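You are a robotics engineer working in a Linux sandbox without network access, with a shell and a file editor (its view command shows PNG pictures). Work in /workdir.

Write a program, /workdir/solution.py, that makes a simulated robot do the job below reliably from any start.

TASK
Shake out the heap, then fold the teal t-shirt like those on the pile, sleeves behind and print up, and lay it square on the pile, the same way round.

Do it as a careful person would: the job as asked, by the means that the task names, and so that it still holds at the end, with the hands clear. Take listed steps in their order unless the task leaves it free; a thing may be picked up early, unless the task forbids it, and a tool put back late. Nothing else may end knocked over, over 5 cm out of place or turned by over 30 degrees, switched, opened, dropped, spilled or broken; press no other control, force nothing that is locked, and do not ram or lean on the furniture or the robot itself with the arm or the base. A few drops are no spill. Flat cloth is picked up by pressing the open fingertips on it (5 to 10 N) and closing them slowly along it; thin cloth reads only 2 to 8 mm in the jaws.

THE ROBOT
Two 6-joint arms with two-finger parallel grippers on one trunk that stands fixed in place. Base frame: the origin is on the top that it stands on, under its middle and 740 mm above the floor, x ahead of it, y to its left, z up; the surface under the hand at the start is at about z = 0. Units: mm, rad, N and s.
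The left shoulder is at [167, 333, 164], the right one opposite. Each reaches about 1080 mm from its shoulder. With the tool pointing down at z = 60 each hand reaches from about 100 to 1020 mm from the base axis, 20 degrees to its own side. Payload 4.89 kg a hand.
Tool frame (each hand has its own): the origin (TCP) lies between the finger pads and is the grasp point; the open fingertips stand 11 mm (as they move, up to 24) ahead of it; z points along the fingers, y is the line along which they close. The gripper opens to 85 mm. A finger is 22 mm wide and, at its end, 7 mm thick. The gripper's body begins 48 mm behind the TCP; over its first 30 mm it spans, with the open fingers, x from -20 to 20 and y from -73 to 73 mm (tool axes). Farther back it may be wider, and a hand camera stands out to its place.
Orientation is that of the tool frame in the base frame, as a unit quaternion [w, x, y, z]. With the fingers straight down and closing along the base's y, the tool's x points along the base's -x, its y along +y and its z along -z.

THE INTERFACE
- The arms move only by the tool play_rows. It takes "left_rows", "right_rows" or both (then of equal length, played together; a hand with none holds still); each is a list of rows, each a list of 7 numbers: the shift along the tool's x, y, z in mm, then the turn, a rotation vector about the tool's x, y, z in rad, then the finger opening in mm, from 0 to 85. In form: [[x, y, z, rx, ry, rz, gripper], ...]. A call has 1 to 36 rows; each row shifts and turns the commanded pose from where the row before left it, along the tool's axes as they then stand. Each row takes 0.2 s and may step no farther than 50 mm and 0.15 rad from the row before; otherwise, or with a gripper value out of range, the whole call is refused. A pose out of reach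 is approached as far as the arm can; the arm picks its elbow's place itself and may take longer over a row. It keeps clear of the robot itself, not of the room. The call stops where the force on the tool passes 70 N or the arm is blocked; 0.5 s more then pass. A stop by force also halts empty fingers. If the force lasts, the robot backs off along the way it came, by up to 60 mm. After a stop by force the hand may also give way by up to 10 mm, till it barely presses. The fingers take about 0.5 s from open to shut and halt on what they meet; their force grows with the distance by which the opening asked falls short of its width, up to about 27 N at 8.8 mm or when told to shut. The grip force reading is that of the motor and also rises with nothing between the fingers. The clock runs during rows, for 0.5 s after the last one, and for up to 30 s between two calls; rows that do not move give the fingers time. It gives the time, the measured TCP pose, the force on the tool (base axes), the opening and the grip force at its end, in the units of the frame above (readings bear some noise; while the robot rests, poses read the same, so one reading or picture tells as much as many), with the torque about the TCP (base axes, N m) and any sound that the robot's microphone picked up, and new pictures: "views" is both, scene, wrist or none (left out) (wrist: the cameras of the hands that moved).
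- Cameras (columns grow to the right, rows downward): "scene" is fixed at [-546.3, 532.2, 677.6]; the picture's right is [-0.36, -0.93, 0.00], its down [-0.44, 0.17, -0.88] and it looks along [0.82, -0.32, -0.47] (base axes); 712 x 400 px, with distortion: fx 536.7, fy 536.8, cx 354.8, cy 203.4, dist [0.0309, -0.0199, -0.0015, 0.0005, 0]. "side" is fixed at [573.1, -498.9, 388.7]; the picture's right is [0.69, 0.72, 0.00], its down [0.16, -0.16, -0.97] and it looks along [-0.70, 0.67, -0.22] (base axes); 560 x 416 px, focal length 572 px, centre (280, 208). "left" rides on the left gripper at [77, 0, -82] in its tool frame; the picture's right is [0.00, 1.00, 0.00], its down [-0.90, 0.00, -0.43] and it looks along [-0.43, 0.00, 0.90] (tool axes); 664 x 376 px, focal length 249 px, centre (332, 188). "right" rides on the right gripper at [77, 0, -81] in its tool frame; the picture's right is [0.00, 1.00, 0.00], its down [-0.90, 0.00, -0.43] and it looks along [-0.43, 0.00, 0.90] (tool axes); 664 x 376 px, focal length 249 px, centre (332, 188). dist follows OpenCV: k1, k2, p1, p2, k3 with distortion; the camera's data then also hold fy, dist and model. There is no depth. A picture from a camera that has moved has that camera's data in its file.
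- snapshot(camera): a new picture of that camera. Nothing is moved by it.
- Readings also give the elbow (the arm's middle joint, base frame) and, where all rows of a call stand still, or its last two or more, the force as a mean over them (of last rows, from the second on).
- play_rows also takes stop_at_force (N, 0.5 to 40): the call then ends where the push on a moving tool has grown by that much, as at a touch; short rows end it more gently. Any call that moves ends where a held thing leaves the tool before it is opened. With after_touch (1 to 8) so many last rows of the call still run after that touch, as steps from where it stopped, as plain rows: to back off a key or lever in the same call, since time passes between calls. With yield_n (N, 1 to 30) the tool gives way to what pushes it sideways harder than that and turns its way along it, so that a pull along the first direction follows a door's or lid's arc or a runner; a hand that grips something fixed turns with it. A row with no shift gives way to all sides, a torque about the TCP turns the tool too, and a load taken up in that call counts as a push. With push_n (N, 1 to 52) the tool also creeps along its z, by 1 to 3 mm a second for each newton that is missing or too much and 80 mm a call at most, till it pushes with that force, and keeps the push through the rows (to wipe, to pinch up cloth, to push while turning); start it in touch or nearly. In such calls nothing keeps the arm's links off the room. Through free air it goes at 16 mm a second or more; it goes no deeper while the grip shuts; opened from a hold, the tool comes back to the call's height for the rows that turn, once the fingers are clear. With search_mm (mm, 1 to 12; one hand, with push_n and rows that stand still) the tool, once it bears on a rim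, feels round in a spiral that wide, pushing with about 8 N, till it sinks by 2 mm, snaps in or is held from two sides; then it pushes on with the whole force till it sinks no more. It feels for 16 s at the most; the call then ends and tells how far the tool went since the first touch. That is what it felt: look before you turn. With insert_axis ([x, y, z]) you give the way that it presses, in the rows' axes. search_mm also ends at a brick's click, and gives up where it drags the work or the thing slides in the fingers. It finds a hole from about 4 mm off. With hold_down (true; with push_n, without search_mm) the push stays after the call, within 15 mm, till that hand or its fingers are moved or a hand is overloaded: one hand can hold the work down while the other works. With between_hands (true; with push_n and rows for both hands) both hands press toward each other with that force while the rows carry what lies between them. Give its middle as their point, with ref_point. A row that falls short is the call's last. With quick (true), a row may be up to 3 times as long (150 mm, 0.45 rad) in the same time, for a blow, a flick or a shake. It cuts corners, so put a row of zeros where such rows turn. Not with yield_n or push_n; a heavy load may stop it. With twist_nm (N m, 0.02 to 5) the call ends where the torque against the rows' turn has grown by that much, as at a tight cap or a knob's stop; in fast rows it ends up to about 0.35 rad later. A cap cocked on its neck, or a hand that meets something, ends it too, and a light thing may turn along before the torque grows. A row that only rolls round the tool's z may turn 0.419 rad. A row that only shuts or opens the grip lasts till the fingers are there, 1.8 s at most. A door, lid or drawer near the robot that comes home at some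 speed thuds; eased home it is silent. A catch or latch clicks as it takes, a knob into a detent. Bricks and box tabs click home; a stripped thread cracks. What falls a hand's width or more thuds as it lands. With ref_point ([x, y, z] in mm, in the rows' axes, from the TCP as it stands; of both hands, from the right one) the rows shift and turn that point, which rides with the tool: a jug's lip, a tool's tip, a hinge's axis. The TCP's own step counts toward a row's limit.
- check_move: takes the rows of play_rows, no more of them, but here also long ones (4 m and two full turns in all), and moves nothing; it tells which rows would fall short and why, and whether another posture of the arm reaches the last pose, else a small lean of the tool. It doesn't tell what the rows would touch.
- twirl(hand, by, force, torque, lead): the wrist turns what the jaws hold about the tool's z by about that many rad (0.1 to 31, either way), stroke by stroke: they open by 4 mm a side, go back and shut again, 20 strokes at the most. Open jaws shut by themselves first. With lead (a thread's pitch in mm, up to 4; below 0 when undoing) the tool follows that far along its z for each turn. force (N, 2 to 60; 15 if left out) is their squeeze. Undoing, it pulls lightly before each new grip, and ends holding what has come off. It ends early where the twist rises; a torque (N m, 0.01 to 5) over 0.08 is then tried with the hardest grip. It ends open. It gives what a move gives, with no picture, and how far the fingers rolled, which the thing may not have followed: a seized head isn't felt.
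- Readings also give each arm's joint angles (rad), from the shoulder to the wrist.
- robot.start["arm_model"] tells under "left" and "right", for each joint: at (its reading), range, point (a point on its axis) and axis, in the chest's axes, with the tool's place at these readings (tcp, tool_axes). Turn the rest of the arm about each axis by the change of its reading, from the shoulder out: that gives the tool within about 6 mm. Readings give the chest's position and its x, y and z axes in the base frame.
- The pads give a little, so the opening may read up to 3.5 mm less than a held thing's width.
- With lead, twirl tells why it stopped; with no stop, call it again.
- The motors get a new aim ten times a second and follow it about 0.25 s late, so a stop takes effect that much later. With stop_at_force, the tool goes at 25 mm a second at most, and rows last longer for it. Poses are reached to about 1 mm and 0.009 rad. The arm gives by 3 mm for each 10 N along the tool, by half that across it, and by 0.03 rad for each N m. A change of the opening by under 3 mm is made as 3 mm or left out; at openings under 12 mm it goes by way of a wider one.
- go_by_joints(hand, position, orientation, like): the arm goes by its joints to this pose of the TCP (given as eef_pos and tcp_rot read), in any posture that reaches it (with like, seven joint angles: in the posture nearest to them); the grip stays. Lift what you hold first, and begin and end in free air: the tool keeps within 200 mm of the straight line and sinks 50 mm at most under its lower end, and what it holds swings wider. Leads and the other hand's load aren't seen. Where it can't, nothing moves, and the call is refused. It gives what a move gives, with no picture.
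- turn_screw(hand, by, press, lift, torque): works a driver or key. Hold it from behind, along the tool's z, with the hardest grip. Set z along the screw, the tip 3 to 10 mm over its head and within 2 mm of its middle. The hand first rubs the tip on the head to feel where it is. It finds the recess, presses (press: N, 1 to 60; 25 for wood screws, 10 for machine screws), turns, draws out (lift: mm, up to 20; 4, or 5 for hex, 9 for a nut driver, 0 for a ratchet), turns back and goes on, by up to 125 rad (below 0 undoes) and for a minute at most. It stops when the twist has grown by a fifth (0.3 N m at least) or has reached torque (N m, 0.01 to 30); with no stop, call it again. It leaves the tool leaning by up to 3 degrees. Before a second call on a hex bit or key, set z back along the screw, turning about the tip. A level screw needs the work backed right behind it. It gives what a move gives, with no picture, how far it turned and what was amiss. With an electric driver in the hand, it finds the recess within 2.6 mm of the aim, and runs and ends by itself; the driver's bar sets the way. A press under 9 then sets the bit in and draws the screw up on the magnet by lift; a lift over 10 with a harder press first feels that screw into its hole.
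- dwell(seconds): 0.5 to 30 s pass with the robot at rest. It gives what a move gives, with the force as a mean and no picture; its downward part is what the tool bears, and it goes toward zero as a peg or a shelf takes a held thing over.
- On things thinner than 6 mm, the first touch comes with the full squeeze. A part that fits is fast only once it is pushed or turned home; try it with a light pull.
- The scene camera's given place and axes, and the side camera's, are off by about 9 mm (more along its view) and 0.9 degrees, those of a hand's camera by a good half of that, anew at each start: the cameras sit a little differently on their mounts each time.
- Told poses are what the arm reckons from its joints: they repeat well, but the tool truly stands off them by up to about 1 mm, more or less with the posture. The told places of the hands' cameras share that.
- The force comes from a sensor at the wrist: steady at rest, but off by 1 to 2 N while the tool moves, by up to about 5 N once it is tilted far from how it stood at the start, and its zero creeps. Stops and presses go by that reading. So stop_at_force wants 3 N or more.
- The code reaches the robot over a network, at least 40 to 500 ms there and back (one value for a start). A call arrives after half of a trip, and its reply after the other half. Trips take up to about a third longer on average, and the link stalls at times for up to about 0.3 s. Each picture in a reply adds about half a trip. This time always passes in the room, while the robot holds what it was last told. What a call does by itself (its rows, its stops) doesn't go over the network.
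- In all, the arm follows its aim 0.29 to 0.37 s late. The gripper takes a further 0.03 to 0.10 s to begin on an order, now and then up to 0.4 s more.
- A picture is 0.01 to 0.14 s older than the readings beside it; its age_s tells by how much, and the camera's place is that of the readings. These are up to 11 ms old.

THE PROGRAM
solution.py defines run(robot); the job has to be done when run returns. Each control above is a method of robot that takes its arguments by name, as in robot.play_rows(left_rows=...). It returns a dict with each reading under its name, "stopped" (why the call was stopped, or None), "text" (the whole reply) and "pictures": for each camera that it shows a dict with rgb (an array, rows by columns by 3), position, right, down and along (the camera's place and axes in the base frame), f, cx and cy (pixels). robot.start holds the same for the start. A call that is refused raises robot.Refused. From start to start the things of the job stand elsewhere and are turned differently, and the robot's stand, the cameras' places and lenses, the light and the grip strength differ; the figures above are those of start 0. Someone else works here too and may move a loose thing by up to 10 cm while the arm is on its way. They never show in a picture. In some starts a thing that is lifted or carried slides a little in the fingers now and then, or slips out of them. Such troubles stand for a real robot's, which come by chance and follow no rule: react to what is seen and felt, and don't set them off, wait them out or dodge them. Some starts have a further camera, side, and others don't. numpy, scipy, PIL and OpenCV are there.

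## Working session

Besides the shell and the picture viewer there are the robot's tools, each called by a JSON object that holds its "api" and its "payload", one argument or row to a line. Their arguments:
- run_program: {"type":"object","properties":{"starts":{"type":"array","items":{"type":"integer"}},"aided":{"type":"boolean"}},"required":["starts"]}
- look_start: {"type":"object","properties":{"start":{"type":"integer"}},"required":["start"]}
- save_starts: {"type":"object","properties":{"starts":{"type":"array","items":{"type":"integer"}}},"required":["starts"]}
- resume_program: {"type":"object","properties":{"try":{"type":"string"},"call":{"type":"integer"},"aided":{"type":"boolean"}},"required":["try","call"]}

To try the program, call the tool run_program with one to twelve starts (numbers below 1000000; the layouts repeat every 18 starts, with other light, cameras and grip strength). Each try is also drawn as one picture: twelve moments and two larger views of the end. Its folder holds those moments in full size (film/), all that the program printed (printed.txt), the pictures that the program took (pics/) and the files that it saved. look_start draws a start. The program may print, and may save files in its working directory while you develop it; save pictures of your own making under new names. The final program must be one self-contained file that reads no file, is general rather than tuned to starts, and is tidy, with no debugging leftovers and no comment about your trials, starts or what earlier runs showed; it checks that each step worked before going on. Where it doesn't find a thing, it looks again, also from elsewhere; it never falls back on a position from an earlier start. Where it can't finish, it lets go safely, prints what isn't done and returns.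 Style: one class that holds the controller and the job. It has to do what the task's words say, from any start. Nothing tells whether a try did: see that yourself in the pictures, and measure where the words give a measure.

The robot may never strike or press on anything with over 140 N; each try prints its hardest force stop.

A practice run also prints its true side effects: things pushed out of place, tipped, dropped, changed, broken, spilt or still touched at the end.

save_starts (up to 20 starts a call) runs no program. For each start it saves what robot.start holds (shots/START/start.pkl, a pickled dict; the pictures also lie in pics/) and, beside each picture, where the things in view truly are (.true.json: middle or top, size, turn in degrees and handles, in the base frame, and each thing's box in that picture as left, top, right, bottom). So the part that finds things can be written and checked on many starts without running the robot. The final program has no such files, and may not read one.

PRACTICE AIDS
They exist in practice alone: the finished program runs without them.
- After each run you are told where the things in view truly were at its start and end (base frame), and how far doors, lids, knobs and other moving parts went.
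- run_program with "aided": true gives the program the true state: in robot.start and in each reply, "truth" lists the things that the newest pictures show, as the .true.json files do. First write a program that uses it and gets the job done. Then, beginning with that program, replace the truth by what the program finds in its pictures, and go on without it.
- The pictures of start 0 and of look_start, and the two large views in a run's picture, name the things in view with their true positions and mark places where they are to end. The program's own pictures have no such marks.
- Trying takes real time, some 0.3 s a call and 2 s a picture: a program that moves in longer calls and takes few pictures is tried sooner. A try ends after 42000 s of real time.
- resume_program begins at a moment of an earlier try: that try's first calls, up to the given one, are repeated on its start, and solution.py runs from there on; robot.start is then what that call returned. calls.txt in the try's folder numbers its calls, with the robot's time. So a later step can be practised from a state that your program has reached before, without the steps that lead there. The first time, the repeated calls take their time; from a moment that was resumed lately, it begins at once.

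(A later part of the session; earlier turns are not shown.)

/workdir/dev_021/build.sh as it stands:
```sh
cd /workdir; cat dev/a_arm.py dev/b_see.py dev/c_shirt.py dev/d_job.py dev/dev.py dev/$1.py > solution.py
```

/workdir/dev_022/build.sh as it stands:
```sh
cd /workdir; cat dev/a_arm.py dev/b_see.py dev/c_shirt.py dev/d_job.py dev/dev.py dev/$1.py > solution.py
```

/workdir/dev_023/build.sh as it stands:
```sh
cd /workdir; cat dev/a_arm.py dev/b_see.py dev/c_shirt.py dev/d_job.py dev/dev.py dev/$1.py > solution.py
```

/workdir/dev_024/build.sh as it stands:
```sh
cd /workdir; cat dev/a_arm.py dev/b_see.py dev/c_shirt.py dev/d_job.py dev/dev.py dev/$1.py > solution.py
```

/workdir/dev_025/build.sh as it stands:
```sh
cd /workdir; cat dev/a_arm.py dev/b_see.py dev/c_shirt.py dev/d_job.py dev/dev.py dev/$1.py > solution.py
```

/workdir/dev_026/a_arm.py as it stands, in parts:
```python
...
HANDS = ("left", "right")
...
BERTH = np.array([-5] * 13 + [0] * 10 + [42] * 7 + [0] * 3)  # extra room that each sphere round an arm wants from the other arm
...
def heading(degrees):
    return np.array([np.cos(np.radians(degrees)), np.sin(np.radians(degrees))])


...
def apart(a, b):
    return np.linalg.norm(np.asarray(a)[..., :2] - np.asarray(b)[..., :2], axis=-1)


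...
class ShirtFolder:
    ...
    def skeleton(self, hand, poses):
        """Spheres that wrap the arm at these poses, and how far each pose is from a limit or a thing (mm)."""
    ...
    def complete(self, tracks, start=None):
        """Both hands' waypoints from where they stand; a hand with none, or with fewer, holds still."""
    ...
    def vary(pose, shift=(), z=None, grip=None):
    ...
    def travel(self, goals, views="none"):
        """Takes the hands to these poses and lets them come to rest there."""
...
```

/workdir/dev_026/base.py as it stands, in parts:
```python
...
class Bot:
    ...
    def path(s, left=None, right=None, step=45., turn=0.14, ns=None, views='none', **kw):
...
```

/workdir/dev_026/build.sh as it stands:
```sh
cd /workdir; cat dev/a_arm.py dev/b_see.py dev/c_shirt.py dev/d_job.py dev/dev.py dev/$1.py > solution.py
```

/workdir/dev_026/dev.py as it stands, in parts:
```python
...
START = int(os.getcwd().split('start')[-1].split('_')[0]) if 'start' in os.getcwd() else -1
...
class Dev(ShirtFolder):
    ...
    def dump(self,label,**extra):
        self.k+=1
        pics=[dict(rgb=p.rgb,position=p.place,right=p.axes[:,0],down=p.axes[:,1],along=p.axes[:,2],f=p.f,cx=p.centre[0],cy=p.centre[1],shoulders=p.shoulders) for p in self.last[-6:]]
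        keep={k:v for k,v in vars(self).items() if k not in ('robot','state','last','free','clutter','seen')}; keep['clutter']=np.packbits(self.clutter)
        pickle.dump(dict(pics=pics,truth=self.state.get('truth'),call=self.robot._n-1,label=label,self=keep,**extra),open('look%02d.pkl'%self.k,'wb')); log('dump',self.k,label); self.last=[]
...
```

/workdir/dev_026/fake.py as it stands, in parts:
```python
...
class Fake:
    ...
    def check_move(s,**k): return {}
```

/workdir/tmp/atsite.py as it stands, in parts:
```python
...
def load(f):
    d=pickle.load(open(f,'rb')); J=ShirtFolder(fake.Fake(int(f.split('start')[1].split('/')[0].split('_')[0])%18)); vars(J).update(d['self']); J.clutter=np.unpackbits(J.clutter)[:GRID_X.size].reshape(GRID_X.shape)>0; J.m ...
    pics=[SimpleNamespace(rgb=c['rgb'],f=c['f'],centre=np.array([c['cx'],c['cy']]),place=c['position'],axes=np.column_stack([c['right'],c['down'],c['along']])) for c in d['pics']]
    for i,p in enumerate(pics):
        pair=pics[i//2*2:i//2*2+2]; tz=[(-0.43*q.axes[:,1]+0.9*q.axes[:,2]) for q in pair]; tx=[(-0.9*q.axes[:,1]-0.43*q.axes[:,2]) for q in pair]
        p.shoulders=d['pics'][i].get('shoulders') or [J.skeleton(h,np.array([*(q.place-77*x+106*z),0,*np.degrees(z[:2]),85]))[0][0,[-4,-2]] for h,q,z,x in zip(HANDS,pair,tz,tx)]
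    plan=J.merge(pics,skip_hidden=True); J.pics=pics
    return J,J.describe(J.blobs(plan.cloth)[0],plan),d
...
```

{"api": "run_program", "payload": {
  "starts": [0,1,2,3,4,5],
  "aided": true
}}

```text
start 0: the program ran to its end; ended at 11 s after 26 calls; force stops 0; side effects: none; picture: runs/027_start0/film.png
truly, at the start (base frame, mm): teal t-shirt middle [126.0, 90.0, 35.0], its own corners (two of the hem, then the upper outer ends) [[207.0, 85.0, 2.0], [131.0, 67.0, 1.0], [109.0, 188.0, 1.0], [187.0, 17.0, 3.0]], the middle of its top edge [35.0, 143.0, 2.0], 17% lying open; boxed spool middle [440.0, 900.0, 315.0], turned 0.0 degrees; boxed spool middle [355.0, 907.0, 315.0], turned 0.0 degrees; boxed spool middle [270.0, 904.0, 315.0], turned 0.0 degrees; boxed spool middle [610.0, 903.0, 315.0], turned 0.0 degrees; washing tub middle [311.0, 527.0, 30.0], turned 12.0 degrees; boxed spool middle [100.0, 896.0, 315.0], turned 0.0 degrees; folded teal t-shirt middle [381.0, -218.0, 52.0], turned -70.0 degrees; folded teal t-shirt middle [392.0, -216.0, 31.0], turned -69.0 degrees
truly, at the end (base frame, mm): teal t-shirt middle [126.0, 90.0, 35.0], its own corners (two of the hem, then the upper outer ends) [[207.0, 85.0, 2.0], [131.0, 67.0, 1.0], [109.0, 188.0, 1.0], [187.0, 17.0, 3.0]], the middle of its top edge [35.0, 143.0, 2.0], 17% lying open

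start 1: the program ran to its end; ended at 17 s after 65 calls; force stops 0; side effects: none; picture: runs/027_start1/film.png
truly, at the start (base frame, mm): teal t-shirt middle [194.0, 160.0, 35.0], its own corners (two of the hem, then the upper outer ends) [[113.0, 165.0, 2.0], [189.0, 183.0, 1.0], [211.0, 62.0, 1.0], [133.0, 233.0, 3.0]], the middle of its top edge [285.0, 107.0, 2.0], 17% lying open; washing tub middle [329.0, 591.0, 30.0], turned -1.0 degrees; folded teal t-shirt middle [270.0, -270.0, 52.0], turned -92.0 degrees; folded teal t-shirt middle [279.0, -273.0, 31.0], turned -91.0 degrees
truly, at the end (base frame, mm): teal t-shirt middle [194.0, 160.0, 35.0], its own corners (two of the hem, then the upper outer ends) [[113.0, 165.0, 2.0], [189.0, 183.0, 1.0], [211.0, 62.0, 1.0], [133.0, 233.0, 3.0]], the middle of its top edge [285.0, 107.0, 2.0], 17% lying open

start 2: the program ran to its end; ended at 12 s after 28 calls; force stops 0; side effects: none; picture: runs/027_start2/film.png
truly, at the start (base frame, mm): teal t-shirt middle [194.0, 60.0, 35.0], its own corners (two of the hem, then the upper outer ends) [[113.0, 65.0, 2.0], [189.0, 83.0, 1.0], [211.0, -38.0, 1.0], [133.0, 133.0, 3.0]], the middle of its top edge [285.0, 7.0, 2.0], 17% lying open; boxed spool middle [660.0, 852.0, 315.0], turned 0.0 degrees; boxed spool middle [490.0, 850.0, 315.0], turned 0.0 degrees; boxed spool middle [405.0, 857.0, 315.0], turned 0.0 degrees; folded teal t-shirt middle [429.0, -318.0, 52.0], turned -101.0 degrees; folded teal t-shirt middle [438.0, -329.0, 31.0], turned -99.0 degrees; washing tub middle [394.0, 498.0, 30.0], turned -7.0 degrees; boxed spool middle [320.0, 853.0, 315.0], turned 0.0 degrees; folded teal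 t-shirt middle [433.0, -323.0, 10.0], turned -102.0 degrees
truly, at the end (base frame, mm): teal t-shirt middle [194.0, 60.0, 35.0], its own corners (two of the hem, then the upper outer ends) [[113.0, 65.0, 2.0], [189.0, 83.0, 1.0], [211.0, -38.0, 1.0], [133.0, 133.0, 3.0]], the middle of its top edge [285.0, 7.0, 2.0], 17% lying open

start 3: the program ran to its end; ended at 17 s after 50 calls; force stops 0; side effects: none; picture: runs/027_start3/film.png
truly, at the start (base frame, mm): teal t-shirt middle [144.0, 160.0, 35.0], its own corners (two of the hem, then the upper outer ends) [[63.0, 165.0, 2.0], [139.0, 183.0, 1.0], [161.0, 62.0, 1.0], [83.0, 233.0, 3.0]], the middle of its top edge [235.0, 107.0, 2.0], 17% lying open; washing tub middle [334.0, 581.0, 30.0], turned 0.0 degrees; boxed spool middle [440.0, 950.0, 315.0], turned 0.0 degrees; boxed spool middle [610.0, 953.0, 315.0], turned 0.0 degrees; folded teal t-shirt middle [323.0, -231.0, 52.0], turned -117.0 degrees
truly, at the end (base frame, mm): teal t-shirt middle [144.0, 160.0, 35.0], its own corners (two of the hem, then the upper outer ends) [[63.0, 165.0, 2.0], [139.0, 183.0, 1.0], [161.0, 62.0, 1.0], [83.0, 233.0, 3.0]], the middle of its top edge [235.0, 107.0, 2.0], 17% lying open

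start 4: the program ran to its end; ended at 14 s after 36 calls; force stops 0; side effects: none; picture: runs/027_start4/film.png
truly, at the start (base frame, mm): teal t-shirt middle [176.0, 40.0, 35.0], its own corners (two of the hem, then the upper outer ends) [[257.0, 35.0, 2.0], [181.0, 17.0, 1.0], [159.0, 138.0, 1.0], [237.0, -33.0, 3.0]], the middle of its top edge [85.0, 93.0, 2.0], 17% lying open; folded teal t-shirt middle [344.0, -334.0, 52.0], turned -94.0 degrees; washing tub middle [364.0, 486.0, 30.0], turned -1.0 degrees; folded teal t-shirt middle [353.0, -339.0, 31.0], turned -93.0 degrees; folded teal t-shirt middle [347.0, -335.0, 10.0], turned -96.0 degrees
truly, at the end (base frame, mm): teal t-shirt middle [176.0, 40.0, 35.0], its own corners (two of the hem, then the upper outer ends) [[257.0, 35.0, 2.0], [181.0, 17.0, 1.0], [159.0, 138.0, 1.0], [237.0, -33.0, 3.0]], the middle of its top edge [85.0, 93.0, 2.0], 17% lying open

start 5: the program ran to its end; ended at 16 s after 42 calls; force stops 0; side effects: none; picture: runs/027_start5/film.png
truly, at the start (base frame, mm): teal t-shirt middle [176.0, 40.0, 35.0], its own corners (two of the hem, then the upper outer ends) [[257.0, 35.0, 2.0], [181.0, 17.0, 1.0], [159.0, 138.0, 1.0], [237.0, -33.0, 3.0]], the middle of its top edge [85.0, 93.0, 2.0], 17% lying open; washing tub middle [337.0, 472.0, 30.0], turned 9.0 degrees; folded teal t-shirt middle [372.0, -346.0, 52.0], turned -90.0 degrees; folded teal t-shirt middle [384.0, -346.0, 31.0], turned -89.0 degrees; folded teal t-shirt middle [375.0, -343.0, 10.0], turned -91.0 degrees
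truly, at the end (base frame, mm): teal t-shirt middle [176.0, 40.0, 35.0], its own corners (two of the hem, then the upper outer ends) [[257.0, 35.0, 2.0], [181.0, 17.0, 1.0], [159.0, 138.0, 1.0], [237.0, -33.0, 3.0]], the middle of its top edge [85.0, 93.0, 2.0], 17% lying open
```

```bash
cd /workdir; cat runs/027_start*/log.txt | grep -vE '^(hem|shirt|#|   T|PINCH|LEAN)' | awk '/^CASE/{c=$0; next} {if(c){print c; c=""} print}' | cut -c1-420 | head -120
```

```text
CASE /workdir/runs/024_start91/look09.pkl
>> fold_side
CASE /workdir/runs/024_start91/look10.pkl
>> fold_side
CASE /workdir/runs/024_start91/look11.pkl
>> fold_half
CASE /workdir/runs/024_start91/look12.pkl
>> put_on_pile
CASE /workdir/runs/026_start108/look32.pkl
>> fold_side
CASE /workdir/runs/026_start108/look33.pkl
>> fold_side
CASE /workdir/runs/026_start108/look34.pkl
>> fold_half
CASE /workdir/runs/026_start108/look35.pkl
>> put_on_pile
CASE /workdir/runs/026_start114/look18.pkl
>> fold_side
CASE /workdir/runs/026_start114/look19.pkl
>> fold_side
CASE /workdir/runs/026_start114/look20.pkl
>> fold_half
CASE /workdir/runs/026_start114/look21.pkl
>> put_on_pile
CASE /workdir/runs/024_start101/look12.pkl
>> fold_side
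CASE /workdir/runs/024_start101/look13.pkl
>> fold_side
CASE /workdir/runs/024_start101/look14.pkl
>> fold_half
CASE /workdir/runs/024_start101/look15.pkl
>> put_on_pile
CASE /workdir/runs/024_start93/look15.pkl
>> fold_side
CASE /workdir/runs/024_start93/look16.pkl
>> fold_side
NOT 80 right hand would fall short: row 19 (row 19: the arm would meet the other arm; short by 16.0 mm and 0.052 rad; another posture of the arm reaches the last pose)
CASE /workdir/runs/024_start93/look17.pkl
>> fold_half
CASE /workdir/runs/024_start93/look18.pkl
>> put_on_pile
CASE /workdir/runs/026_start109/look08.pkl
>> fold_side
CASE /workdir/runs/026_start109/look09.pkl
>> fold_side
CASE /workdir/runs/026_start109/look10.pkl
>> fold_half
CASE /workdir/runs/026_start109/look11.pkl
>> put_on_pile
CASE /workdir/runs/026_start118/look18.pkl
>> fold_side
NOT 80 left hand would fall short: row 16 (row 16: the arm would meet the other arm; short by 42.0 mm and 0.192 rad; another posture of the arm reaches the last pose)
CASE /workdir/runs/026_start118/look19.pkl
>> fold_side
CASE /workdir/runs/026_start118/look20.pkl
>> fold_half
CASE /workdir/runs/026_start118/look21.pkl
>> put_on_pile
NOT 80 right hand would fall short: row 23 (row 23: the arm would meet the robot's body; short by 34.0 mm and 0.017 rad; no clear posture reaches the last pose from here; it does with the tool turned by [-0.192, 0.105, 0.14] rad about the base axes)
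NOT 80 right hand would fall short: row 23 (row 23: the arm would meet the robot's body; short by 36.0 mm and 0.017 rad; no clear posture reaches the last pose from here; it does with the tool turned by [-0.209, -0.087, 0.122] rad about the base axes)
NOT 80 right hand would fall short: row 22 (row 22: the arm would meet the robot's body; short by 33.0 mm and 0.0 rad; no clear posture reaches the last pose from here; it does with the tool turned by [-0.209, -0.07, 0.14] rad about the base axes)
NOT 80 right hand would fall short: row 22 (row 22: the arm would meet the robot's body; short by 31.0 mm and 0.017 rad; no clear posture reaches the last pose from here; it does with the tool turned by [-0.209, -0.017, 0.157] rad about the base axes)
NOT 80 right hand would fall short: row 23 (row 23: the arm would meet the robot's body; short by 22.0 mm and 0.017 rad; no clear posture reaches the last pose from here; it does with the tool turned by [-0.209, 0.052, 0.14] rad about the base axes)
NOT 80 right hand would fall short: row 23 (row 23: the arm would meet the robot's body; short by 39.0 mm and 0.035 rad; no clear posture reaches the last pose from here; it does with the tool turned by [-0.192, 0.07, 0.157] rad about the base axes)
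CASE /workdir/runs/026_start118/look37.pkl
>> fold_side
CASE /workdir/runs/026_start118/look38.pkl
>> fold_side
CASE /workdir/runs/026_start118/look39.pkl
>> fold_half
CASE /workdir/runs/026_start118/look40.pkl
>> put_on_pile
NOT 80 right hand would fall short: row 23 (row 23: the arm would meet the robot's body; short by 29.0 mm and 0.0 rad; no clear posture reaches the last pose from here; it does with the tool turned by [-0.209, -0.105, 0.105] rad about the base axes)
NOT 80 right hand would fall short: row 23 (row 23: the arm would meet the robot's body; short by 27.0 mm and 0.0 rad; no clear posture reaches the last pose from here; it does with the tool turned by [-0.209, -0.087, 0.122] rad about the base axes)
NOT 80 right hand would fall short: row 22 (row 22: the arm would meet the robot's body; short by 30.0 mm and 0.017 rad; no clear posture reaches the last pose from here; it does with the tool turned by [0.07, 0.262, 0.017] rad about the base axes)
NOT 80 right hand would fall short: row 22 (row 22: the arm would meet the robot's body; short by 29.0 mm and 0.017 rad; no clear posture reaches the last pose from here; it does with the tool turned by [0.087, 0.244, 0.0] rad about the base axes)
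CASE /workdir/runs/024_start103/look14.pkl
>> fold_side
CASE /workdir/runs/024_start103/look15.pkl
>> fold_side
CASE /workdir/runs/024_start103/look16.pkl
>> fold_half
CASE /workdir/runs/024_start103/look17.pkl
>> put_on_pile
CASE /workdir/runs/026_start110/look14.pkl
>> fold_side
CASE /workdir/runs/026_start110/look15.pkl
>> fold_side
NOT 80 right hand would fall short: row 16 (row 16: the arm would meet the other arm; short by 16.0 mm and 0.017 rad; another posture of the arm reaches the last pose)
CASE /workdir/runs/026_start110/look16.pkl
>> fold_half
CASE /workdir/runs/026_start110/look17.pkl
>> put_on_pile
CASE /workdir/runs/026_start120/look08.pkl
>> fold_side
CASE /workdir/runs/026_start120/look09.pkl
>> fold_side
CASE /workdir/runs/026_start120/look10.pkl
>> fold_half
CASE /workdir/runs/026_start120/look11.pkl
>> put_on_pile
CASE /workdir/runs/024_start104/look19.pkl
>> fold_side
CASE /workdir/runs/024_start104/look20.pkl
>> fold_side
CASE /workdir/runs/024_start104/look21.pkl
>> fold_half
CASE /workdir/runs/024_start104/look22.pkl
>> put_on_pile
CASE /workdir/runs/024_start97/look08.pkl
>> fold_side
CASE /workdir/runs/024_start97/look09.pkl
>> fold_side
CASE /workdir/runs/024_start97/look10.pkl
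>> fold_half
CASE /workdir/runs/024_start97/look11.pkl
>> put_on_pile
CASE /workdir/runs/026_start111/look08.pkl
>> fold_side
CASE /workdir/runs/026_start111/look09.pkl
```

```bash
cd /workdir; cat > tmp/rec.py <<'EOF'
import sys; sys.path.insert(0,'/workdir/tmp')
from atsite import *
import re
for f in sorted(glob.glob('/workdir/runs/027_start*/rec.pkl')):
    for r in pickle.load(open(f,'rb')):
        if isinstance(r,str): case=r; J=None; continue
        S,bad,text=r
        if not bad: continue
        if J is None: J,v,d=load(case); print(case)
        for k,val in bad.items():
            h=k.split()[0]; m=re.search(r'\(row (\d+): ([^;]*); short by ([\d.]+)',text); row=int(m[1])
            room=J.room({q:S[q][row:row+1] for q in HANDS})[:,0]
            c,rad,_=J.skeleton(h,S[h][row]); 
            print('  ',h,row,'/',len(S[h])-1,m[2][-14:],m[3],S[h][row].round().astype(int).tolist(),'room',room.round(),'elbow',c[0,21].round())
EOF
python3 tmp/rec.py
```

```text
/workdir/runs/024_start93/look16.pkl
   right 19 / 19  the other arm 16.0 [258, 202, 14, 169, -9, -11, 0] room [38. 40. 16.] elbow [ 194. -190.  495.]
/workdir/runs/026_start118/look18.pkl
   left 16 / 18  the other arm 42.0 [568, 301, 150, 31, 19, 10, 28] room [91. 38.  4.] elbow [ 74. 419. 589.]
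/workdir/runs/026_start118/look21.pkl
   right 23 / 23 e robot's body 34.0 [203, -386, 79, 63, -31, 9, 0] room [13. 11. 17.] elbow [ -97. -331.  549.]
   right 23 / 23 e robot's body 36.0 [203, -386, 79, 61, -31, 9, 0] room [14. 11. 11.] elbow [ -96. -332.  550.]
   right 22 / 22 e robot's body 33.0 [203, -386, 79, -123, -35, 13, 0] room [13. 11. 10.] elbow [ -67. -342.  562.]
   right 22 / 22 e robot's body 31.0 [203, -386, 79, -134, -36, 13, 0] room [13. 12. 13.] elbow [ -56. -350.  567.]
   right 23 / 23 e robot's body 22.0 [203, -386, 79, 75, -31, 10, 0] room [12. 12. 12.] elbow [ -94. -331.  550.]
   right 23 / 23 e robot's body 39.0 [203, -386, 79, 69, -36, 17, 0] room [13. 11. 11.] elbow [ -53. -344.  567.]
/workdir/runs/026_start118/look40.pkl
   right 23 / 23 e robot's body 29.0 [206, -383, 80, 66, -32, 11, 0] room [13. 12. 12.] elbow [ -84. -337.  555.]
   right 23 / 23 e robot's body 27.0 [206, -383, 80, 64, -32, 10, 0] room [13. 12. 11.] elbow [ -91. -336.  553.]
   right 22 / 22 e robot's body 30.0 [206, -383, 80, -103, -30, 11, 0] room [13. 11. 14.] elbow [ -99. -326.  547.]
   right 22 / 22 e robot's body 29.0 [206, -383, 80, -111, -35, 15, 0] room [13. 12. 12.] elbow [ -61. -344.  564.]
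/workdir/runs/026_start110/look15.pkl
   right 16 / 16  the other arm 16.0 [259, 116, 14, -18, -6, -19, 0] room [38. 38.  8.] elbow [ 182. -223.  520.]
/workdir/runs/026_start111/look09.pkl
   right 18 / 18  the other arm 30.0 [230, 265, 14, 151, -7, 2, 0] room [33. 31. 13.] elbow [ 184. -184.  495.]
/workdir/runs/026_start111/look10.pkl
   left 19 / 19 e robot's body 35.0 [160, 342, 20, -113, -8, 31, 0] room [ 8. 14.  9.] elbow [-75. 486. 561.]
   left 21 / 21 e robot's body 23.0 [160, 342, 20, -106, -10, 32, 0] room [13. 15. 11.] elbow [-67. 481. 565.]
   left 19 / 19 e robot's body 15.0 [160, 342, 20, 95, -9, 33, 0] room [13. 19.  9.] elbow [-61. 482. 567.]
/workdir/runs/024_start107/look12.pkl
   right 16 / 17  the other arm 4.0 [277, 201, 43, 151, -6, -9, 0] room [49. 49. 11.] elbow [ 190. -205.  507.]
```

```bash
cd /workdir; cat > dev/x6.py <<'EOF'
def run(robot):
    J=Dev(robot); J.travel({'left':np.array([450,500,400,0,0,0,85.]),'right':np.array([480,-330,300,0,0,0,0.])})
    rng=np.random.default_rng(START); out=[]; h='right'; J.wall=2000
    while len(out)<500:
        a=rng.uniform(-15,100); r=rng.uniform(105,250); o=heading(a)
        lean=-o*rng.uniform(0,45)+rng.normal(0,9,2)
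        p=np.array([*(J.base[h]+r*o),rng.choice([15,50,80,100,160]),a+rng.uniform(-150,150),*lean,0])
        m=J.skeleton(h,p)[2][0]
        if m<-15 or m>45: continue
        via=J.vary(p,(*(o*130),80))
        rows=J.rows({h:J.complete({h:[via,p]})[h]},90,25)
        reply=robot.check_move(**rows); out.append((p,len(rows[h+'_rows']),reply['text'] if any('fall short' in k for k in reply) else ''))
    pickle.dump(out,open('probe.pkl','wb'))
EOF
sh dev/build.sh x6
```

```text
(no output)
```

{"api": "run_program", "payload": {
  "starts": [1,4,5,6],
  "aided": true
}}

```text
start 1: the program ran to its end; ended at 32 s after 502 calls; force stops 0; side effects: none; picture: runs/028_start1/film.png
truly, at the start (base frame, mm): teal t-shirt middle [194.0, 160.0, 35.0], its own corners (two of the hem, then the upper outer ends) [[113.0, 165.0, 2.0], [189.0, 183.0, 1.0], [211.0, 62.0, 1.0], [133.0, 233.0, 3.0]], the middle of its top edge [285.0, 107.0, 2.0], 17% lying open; washing tub middle [329.0, 591.0, 30.0], turned -1.0 degrees; folded teal t-shirt middle [270.0, -270.0, 52.0], turned -92.0 degrees; folded teal t-shirt middle [279.0, -273.0, 31.0], turned -91.0 degrees
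truly, at the end (base frame, mm): teal t-shirt middle [194.0, 160.0, 35.0], its own corners (two of the hem, then the upper outer ends) [[113.0, 165.0, 2.0], [189.0, 183.0, 1.0], [211.0, 62.0, 1.0], [133.0, 233.0, 3.0]], the middle of its top edge [285.0, 107.0, 2.0], 17% lying open; folded teal t-shirt middle [270.0, -270.0, 52.0], turned -92.0 degrees; folded teal t-shirt middle [279.0, -273.0, 31.0], turned -91.0 degrees; folded teal t-shirt middle [273.0, -269.0, 10.0], turned -94.0 degrees; washing tub middle [329.0, 591.0, 30.0], turned -1.0 degrees

start 4: the program ran to its end; ended at 70 s after 502 calls; force stops 0; side effects: none; picture: runs/028_start4/film.png
truly, at the start (base frame, mm): teal t-shirt middle [176.0, 40.0, 35.0], its own corners (two of the hem, then the upper outer ends) [[257.0, 35.0, 2.0], [181.0, 17.0, 1.0], [159.0, 138.0, 1.0], [237.0, -33.0, 3.0]], the middle of its top edge [85.0, 93.0, 2.0], 17% lying open; folded teal t-shirt middle [344.0, -334.0, 52.0], turned -94.0 degrees; washing tub middle [364.0, 486.0, 30.0], turned -1.0 degrees; folded teal t-shirt middle [353.0, -339.0, 31.0], turned -93.0 degrees; folded teal t-shirt middle [347.0, -335.0, 10.0], turned -96.0 degrees
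truly, at the end (base frame, mm): teal t-shirt middle [176.0, 40.0, 35.0], its own corners (two of the hem, then the upper outer ends) [[257.0, 35.0, 2.0], [181.0, 17.0, 1.0], [159.0, 138.0, 1.0], [237.0, -33.0, 3.0]], the middle of its top edge [85.0, 93.0, 2.0], 17% lying open; folded teal t-shirt middle [344.0, -334.0, 52.0], turned -94.0 degrees; folded teal t-shirt middle [353.0, -339.0, 31.0], turned -93.0 degrees; folded teal t-shirt middle [347.0, -335.0, 10.0], turned -96.0 degrees; washing tub middle [364.0, 486.0, 30.0], turned -1.0 degrees; boxed spool middle [660.0, 852.0, 315.0], turned 0.0 degrees

start 5: the program ran to its end; ended at 53 s after 502 calls; force stops 0; side effects: none; picture: runs/028_start5/film.png
truly, at the start (base frame, mm): teal t-shirt middle [176.0, 40.0, 35.0], its own corners (two of the hem, then the upper outer ends) [[257.0, 35.0, 2.0], [181.0, 17.0, 1.0], [159.0, 138.0, 1.0], [237.0, -33.0, 3.0]], the middle of its top edge [85.0, 93.0, 2.0], 17% lying open; washing tub middle [337.0, 472.0, 30.0], turned 9.0 degrees; folded teal t-shirt middle [372.0, -346.0, 52.0], turned -90.0 degrees; folded teal t-shirt middle [384.0, -346.0, 31.0], turned -89.0 degrees; folded teal t-shirt middle [375.0, -343.0, 10.0], turned -91.0 degrees
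truly, at the end (base frame, mm): teal t-shirt middle [176.0, 40.0, 35.0], its own corners (two of the hem, then the upper outer ends) [[257.0, 35.0, 2.0], [181.0, 17.0, 1.0], [159.0, 138.0, 1.0], [237.0, -33.0, 3.0]], the middle of its top edge [85.0, 93.0, 2.0], 17% lying open; folded teal t-shirt middle [372.0, -346.0, 52.0], turned -90.0 degrees; folded teal t-shirt middle [384.0, -346.0, 31.0], turned -89.0 degrees; folded teal t-shirt middle [375.0, -343.0, 10.0], turned -91.0 degrees; boxed spool middle [490.0, 850.0, 315.0], turned 0.0 degrees; boxed spool middle [405.0, 858.0, 315.0], turned 0.0 degrees; boxed spool middle [320.0, 854.0, 315.0], turned 0.0 degrees; washing tub middle [337.0, 472.0, 30.0], turned 9.0 degrees; boxed spool middle [660.0, 853.0, 315.0], turned 0.0 degrees; boxed spool middle [235.0, 854.0, 315.0], turned 0.0 degrees

start 6: the program ran to its end; ended at 88 s after 502 calls; force stops 0; side effects: none; picture: runs/028_start6/film.png
truly, at the start (base frame, mm): teal t-shirt middle [176.0, 40.0, 35.0], its own corners (two of the hem, then the upper outer ends) [[257.0, 35.0, 2.0], [181.0, 17.0, 1.0], [159.0, 138.0, 1.0], [237.0, -33.0, 3.0]], the middle of its top edge [85.0, 93.0, 2.0], 17% lying open; washing tub middle [416.0, 493.0, 30.0], turned 9.0 degrees; boxed spool middle [490.0, 850.0, 315.0], turned 0.0 degrees; boxed spool middle [660.0, 852.0, 315.0], turned 0.0 degrees; folded teal t-shirt middle [315.0, -322.0, 52.0], turned -94.0 degrees
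truly, at the end (base frame, mm): teal t-shirt middle [176.0, 40.0, 35.0], its own corners (two of the hem, then the upper outer ends) [[257.0, 35.0, 2.0], [181.0, 17.0, 1.0], [159.0, 138.0, 1.0], [237.0, -33.0, 3.0]], the middle of its top edge [85.0, 93.0, 2.0], 17% lying open; folded teal t-shirt middle [315.0, -322.0, 52.0], turned -94.0 degrees; folded teal t-shirt middle [324.0, -327.0, 31.0], turned -93.0 degrees; boxed spool middle [490.0, 850.0, 315.0], turned 0.0 degrees; boxed spool middle [405.0, 857.0, 315.0], turned 0.0 degrees; boxed spool middle [320.0, 853.0, 315.0], turned 0.0 degrees; washing tub middle [416.0, 493.0, 30.0], turned 9.0 degrees; boxed spool middle [660.0, 852.0, 315.0], turned 0.0 degrees; boxed spool middle [235.0, 854.0, 315.0], turned 0.0 degrees
```

```bash
cd /workdir; cat > tmp/probe.py <<'EOF'
import sys; sys.path.insert(0,'/workdir/tmp')
from atsite import *
import re,collections
D=sum((pickle.load(open(f,'rb')) for f in glob.glob('/workdir/runs/028_start*/probe.pkl')),[])
J=ShirtFolder(fake.Fake(1)); J.wall=2000
P=np.array([d[0] for d in D]); why=[(re.search(r'\(row \d+: ([^;]*)',d[2]) or [0,''])[1] for d in D]
print(collections.Counter(why))
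c,rad,m=J.skeleton('right',P); rad=rad-BERTH
why=np.array(why)
if __name__=='__main__':
  for lo in range(-15,45,5):
    k=(m>=lo)&(m<lo+5); print(lo,k.sum(),dict(collections.Counter(why[k].tolist())))
  for w in set(why)-{''}:
    k=(why==w)|(why==''); y=why[k]==w; best=[]
    feats={(i,j):np.linalg.norm(c[k,i]-c[k,j],axis=1) for i in range(33) for j in range(i+1,33)}
    for i in range(33):
        feats[(i,'axis')]=apart(c[k,i],J.base['right']); feats[(i,'post')]=apart(c[k,i],np.zeros(2))
    for n,f in feats.items():
        o=np.argsort(f); err=np.cumsum(~y[o])+(y.sum()-np.cumsum(y[o])); best.append((err.min(),n,round(f[o][err.argmin()])))
    print(w,y.sum(),sorted(best,key=lambda b:b[0])[:8])
EOF
python3 tmp/probe.py
```

```text
Counter({'': 1837, "the arm would meet the robot's body": 163})
-15 120 {'': 78, "the arm would meet the robot's body": 42}
-10 131 {'': 104, "the arm would meet the robot's body": 27}
-5 124 {'': 96, "the arm would meet the robot's body": 28}
0 129 {'': 105, "the arm would meet the robot's body": 24}
5 159 {'': 142, "the arm would meet the robot's body": 17}
10 178 {'': 172, "the arm would meet the robot's body": 6}
15 203 {'': 196, "the arm would meet the robot's body": 7}
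20 193 {'': 193}
25 217 {'': 211, "the arm would meet the robot's body": 6}
30 205 {'': 203, "the arm would meet the robot's body": 2}
35 172 {'': 170, "the arm would meet the robot's body": 2}
40 169 {'': 167, "the arm would meet the robot's body": 2}
the arm would meet the robot's body 163 [(np.int64(108), (9, 25), 256), (np.int64(115), (8, 29), 152), (np.int64(117), (8, 24), 194), (np.int64(117), (9, 24), 203), (np.int64(122), (10, 26), 312), (np.int64(124), (8, 30), 151), (np.int64(126), (9, 29), 168), (np.int64(129), (9, 30), 175)]
```

```bash
cd /workdir; cat > tmp/probe2.py <<'EOF'
import sys; sys.path.insert(0,'/workdir/tmp')
from probe import *
y=why!=''
feats={(i,j):np.linalg.norm(c[:,i]-c[:,j],axis=1)-rad[i]-rad[j] for i in range(23) for j in range(24,33)}
for i in range(22): feats[(i,'axis')]=apart(c[:,i],J.base['right'])-rad[i]
G={'tip':[0,1],'fing':[2,3,4,5],'cam':[6,7],'body':[8,9,10,11,12],'b8':[8],'knuckle':[13,14,15],'fore':list(range(16,22))}; H={'upper':[24,25,26,27,28],'sh':[29,30],'top':[31],'foot':[32]}
for a in G:
    for b in H: feats[a,b]=np.min([feats[i,j] for i in G[a] for j in H[b]],0)
left=np.ones(len(y),bool)
for it in range(5):
    best=[]
    for n,f in feats.items():
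        o=np.flatnonzero(left)[np.argsort(f[left])]; gain=np.cumsum(np.where(y[o],1,-0.7)); k=gain.argmax()
        if f[o][k]<130: best.append((round(gain.max()),n,round(f[o][k],1),int(y[o][:k+1].sum()),int(k+1)))
    best.sort(key=lambda b:-b[0]); print(best[:5]); left&=feats[best[0][1]]>best[0][2]+.1
print(y[left].sum())
for i in np.flatnonzero(y&(m>10)): print(P[i].round().astype(int).tolist(),round(apart(P[i],J.base['right'])),round(m[i]),D[i][1],D[i][2][28:130])
EOF
python3 tmp/probe2.py
```

```text
Counter({'': 1837, "the arm would meet the robot's body": 163})
[(53, (8, 24), np.float64(107.3), 74, 104), (53, (8, 29), np.float64(49.3), 74, 104), (53, ('b8', 'upper'), np.float64(107.3), 74, 104), (52, ('body', 'sh'), np.float64(46.7), 70, 96), (52, ('b8', 'sh'), np.float64(46.7), 70, 96)]
[(3, (12, 24), np.float64(88.6), 4, 6), (3, (12, 25), np.float64(120.5), 4, 5), (3, (12, 29), np.float64(67.6), 4, 6), (3, (12, 30), np.float64(80.3), 4, 6), (3, (12, 31), np.float64(112.4), 4, 6)]
[(2, (0, 29), np.float64(26.5), 2, 2), (2, (1, 29), np.float64(26.4), 2, 2), (2, (1, 32), np.float64(24.9), 3, 4), (2, (5, 29), np.float64(35.6), 5, 9), (1, (8, 29), np.float64(38.9), 1, 1)]
[(2, (1, 32), np.float64(24.9), 3, 4), (2, (5, 29), np.float64(35.6), 5, 9), (1, (8, 29), np.float64(38.9), 1, 1), (1, (9, 24), np.float64(108.9), 1, 1), (1, (9, 29), np.float64(51.6), 1, 1)]
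[(2, (5, 29), np.float64(35.6), 5, 9), (1, (8, 29), np.float64(38.9), 1, 1), (1, (9, 24), np.float64(108.9), 1, 1), (1, (9, 29), np.float64(51.6), 1, 1), (1, (13, 24), np.float64(36.7), 1, 1)]
75
[28, -225, 15, 175, 10, -23, 0] 198 16 10  row 8, 9, 10 (row 8: the arm would meet the robot's body; short by 40.0 mm and 0.209 rad; another pos
[51, -183, 15, 2, -4, -23, 0] 237 14 9  row 7, 8 (row 7: the arm would meet the robot's body; short by 34.0 mm and 0.017 rad; another posture
[35, -231, 100, -49, 6, -26, 0] 191 14 9  row 7, 8 (row 7: the arm would meet the robot's body; short by 45.0 mm and 0.087 rad; another posture
[47, -305, 15, 194, 13, -31, 0] 116 13 11  row 9 (row 9: the arm would meet the robot's body; short by 18.0 mm and 0.122 rad; another posture of
[53, -190, 50, -5, -7, -27, 0] 230 26 9  row 7, 8, 9 (row 7: the arm would meet the robot's body; short by 17.0 mm and 0.017 rad; another post
[69, -241, 15, -52, 2, -32, 0] 179 19 8  row 7, 8 (row 7: the arm would meet the robot's body; short by 70.0 mm and 0.0 rad; another posture o
[34, -228, 15, 168, -2, -27, 0] 194 17 10  row 8 (row 8: the arm would meet the robot's body; short by 15.0 mm and 0.07 rad; another posture of 
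[59, -242, 50, -14, 18, -19, 0] 178 44 8  row 6, 7 (row 6: the arm would meet the robot's body; short by 11.0 mm and 0.017 rad; another posture
[32, -229, 80, -49, 3, -23, 0] 193 28 9  row 7, 8 (row 7: the arm would meet the robot's body; short by 45.0 mm and 0.087 rad; another posture
[41, -185, 50, -37, 12, -15, 0] 235 11 9  row 7, 8, 9 (row 7: the arm would meet the robot's body; short by 66.0 mm and 0.087 rad; another post
[45, -308, 50, 182, 10, -39, 0] 113 15 11  row 9, 10 (row 9: the arm would meet the robot's body; short by 13.0 mm and 0.087 rad; another postur
[73, -292, 80, 85, 21, -40, 0] 129 19 8  row 7, 8 (row 7: the arm would meet the robot's body; short by 76.0 mm and 0.0 rad; another posture o
[42, -316, 50, 98, 1, -52, 0] 106 12 9  row 9 (row 9: the arm would meet the robot's body; short by 4.0 mm and 0.0 rad; no clear posture reac
[18, -180, 50, 202, -12, -18, 0] 244 35 11  row 9, 10, 11 (row 9: the arm would meet the robot's body; short by 18.0 mm and 0.105 rad; another po
[34, -207, 80, 92, 18, -12, 0] 214 37 9  row 7, 8 (row 7: the arm would meet the robot's body; short by 36.0 mm and 0.105 rad; another posture
[42, -203, 160, 23, 14, -16, 0] 217 28 8  row 7 (row 7: the arm would meet the robot's body; short by 68.0 mm and 0.0 rad; another posture of t
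[62, -186, 50, -28, 0, -11, 0] 234 34 8  row 6, 7 (row 6: the arm would meet the robot's body; short by 12.0 mm and 0.017 rad; another posture
[118, -329, 50, 172, -27, -29, 0] 109 11 10  row 10 (row 10: the arm would meet the robot's body; short by 5.0 mm and 0.0 rad; no clear posture re
[60, -173, 80, -15, 7, -8, 0] 247 45 8  row 6, 7 (row 6: the arm would meet the robot's body; short by 28.0 mm and 0.017 rad; another posture
[45, -188, 50, 213, 4, -7, 0] 232 38 11  row 9 (row 9: the arm would meet the robot's body; short by 5.0 mm and 0.035 rad; another posture of 
[44, -179, 50, 72, -14, -38, 0] 242 17 9  row 8, 9 (row 8: the arm would meet the robot's body; short by 74.0 mm and 0.0 rad; another posture o
[39, -200, 100, -12, 6, -17, 0] 221 28 9  row 7 (row 7: the arm would meet the robot's body; short by 23.0 mm and 0.017 rad; another posture of
[41, -280, 80, -47, 5, -36, 0] 141 26 8  row 6 (row 6: the arm would meet the robot's body; short by 5.0 mm and 0.017 rad; another posture of 
[35, -209, 50, 170, -12, -35, 0] 212 18 10  row 8 (row 8: the arm would meet the robot's body; short by 4.0 mm and 0.017 rad; another posture of 
[35, -187, 160, 217, 10, -13, 0] 234 27 11  row 9 (row 9: the arm would meet the robot's body; short by 9.0 mm and 0.07 rad; another posture of t
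```

```bash
cd /workdir; sed -i 's/^left=np.ones(len(y),bool)/ang=bearing((P[:,:2]-J.base["right"]).T); left=ang<65; print(y[left].sum(),left.sum())/; s/y&(m>10)/y\&(m>3)\&(ang<65)/' tmp/probe2.py; python3 tmp/probe2.py; cat >> tmp/probe2.py <<'EOF'
for q in ([203, -386, 79, 63, -31, 9, 0],[203, -386, 79, -134, -36, 13, 0],[206, -383, 80, -111, -35, 15, 0],[160, -342, 20, 113, -8, -31, 0],[160, -342, 20, -95, -9, -33, 0]):
    cc=J.skeleton('right',np.array(q,float))[0][0]; print(q,[round(np.linalg.norm(cc[i]-cc[j])-rad[i]-rad[j]) for i,j in ((8,29),(9,29),(8,30),(8,32))])
EOF
python3 tmp/probe2.py | tail -5
```

```text
Counter({'': 1837, "the arm would meet the robot's body": 163})
63 1275
[(33, ('body', 'sh'), np.float64(46.7), 43, 57), (33, ('b8', 'sh'), np.float64(46.7), 43, 57), (32, (8, 29), np.float64(49.3), 46, 66), (30, (8, 24), np.float64(102.5), 32, 35), (30, ('b8', 'upper'), np.float64(102.5), 32, 35)]
[(6, (8, 24), np.float64(102.5), 7, 8), (6, ('b8', 'upper'), np.float64(102.5), 7, 8), (5, (0, 29), np.float64(26.5), 5, 5), (5, (1, 29), np.float64(26.4), 5, 5), (5, (4, 29), np.float64(35.8), 7, 10)]
[(2, (0, 29), np.float64(26.5), 2, 2), (2, (1, 29), np.float64(26.4), 2, 2), (1, (1, 32), np.float64(24.9), 2, 3), (1, (4, 29), np.float64(27.0), 1, 1), (1, (9, 30), np.float64(64.2), 1, 1)]
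[(1, (1, 32), np.float64(24.9), 2, 3), (1, (4, 29), np.float64(27.0), 1, 1), (1, (9, 30), np.float64(64.2), 1, 1), (1, (9, 31), np.float64(91.4), 1, 1), (1, (10, 24), np.float64(121.0), 1, 1)]
[(1, (4, 29), np.float64(27.0), 1, 1), (1, (9, 30), np.float64(64.2), 1, 1), (1, (9, 31), np.float64(91.4), 1, 1), (1, (10, 24), np.float64(121.0), 1, 1), (1, (10, 29), np.float64(78.1), 1, 1)]
8
[184, -374, 50, -107, -26, -5, 0] 132 9 7  row 7 (row 7: the arm would meet the robot's body; short by 4.0 mm and 0.0 rad; no clear posture reac
[155, -325, 80, 94, -12, -18, 0] 134 6 7  row 7 (row 7: the arm would meet the robot's body; short by 5.0 mm and 0.0 rad; no clear posture reac
[121, -331, 50, 177, -14, -25, 0] 108 9 10  row 10 (row 10: the arm would meet the robot's body; short by 5.0 mm and 0.0 rad; no clear posture re
[167, -444, 50, 133, -41, 8, 0] 109 6 9  row 9 (row 9: the arm would meet the robot's body; short by 5.0 mm and 0.0 rad; no clear posture reac
[112, -324, 15, 132, -23, -21, 0] 109 6 8  row 8 (row 8: the arm would meet the robot's body; short by 5.0 mm and 0.0 rad; no clear posture reac
[166, -435, 80, 94, -20, -18, 0] 107 4 7  row 7 (row 7: the arm would meet the robot's body; short by 16.0 mm and 0.0 rad; no clear posture rea
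[118, -329, 50, 172, -27, -29, 0] 109 11 10  row 10 (row 10: the arm would meet the robot's body; short by 5.0 mm and 0.0 rad; no clear posture re
[142, -325, 15, -82, -26, -11, 0] 126 9 7  row 7 (row 7: the arm would meet the robot's body; short by 11.0 mm and 0.0 rad; no clear posture rea
[171, -390, 80, 103, -13, -20, 0] 115 6 7  row 7 (row 7: the arm would meet the robot's body; short by 6.0 mm and 0.0 rad; no clear posture reac
[150, -358, 50, 88, -27, -16, 0] 109 6 7  row 7 (row 7: the arm would meet the robot's body; short by 10.0 mm and 0.0 rad; no clear posture rea
[203, -386, 79, 63, -31, 9, 0] [74, 105, 80, 134]
[203, -386, 79, -134, -36, 13, 0] [83, 115, 89, 138]
[206, -383, 80, -111, -35, 15, 0] [82, 115, 89, 139]
[160, -342, 20, 113, -8, -31, 0] [77, 84, 67, 85]
[160, -342, 20, -95, -9, -33, 0] [83, 91, 73, 88]
```

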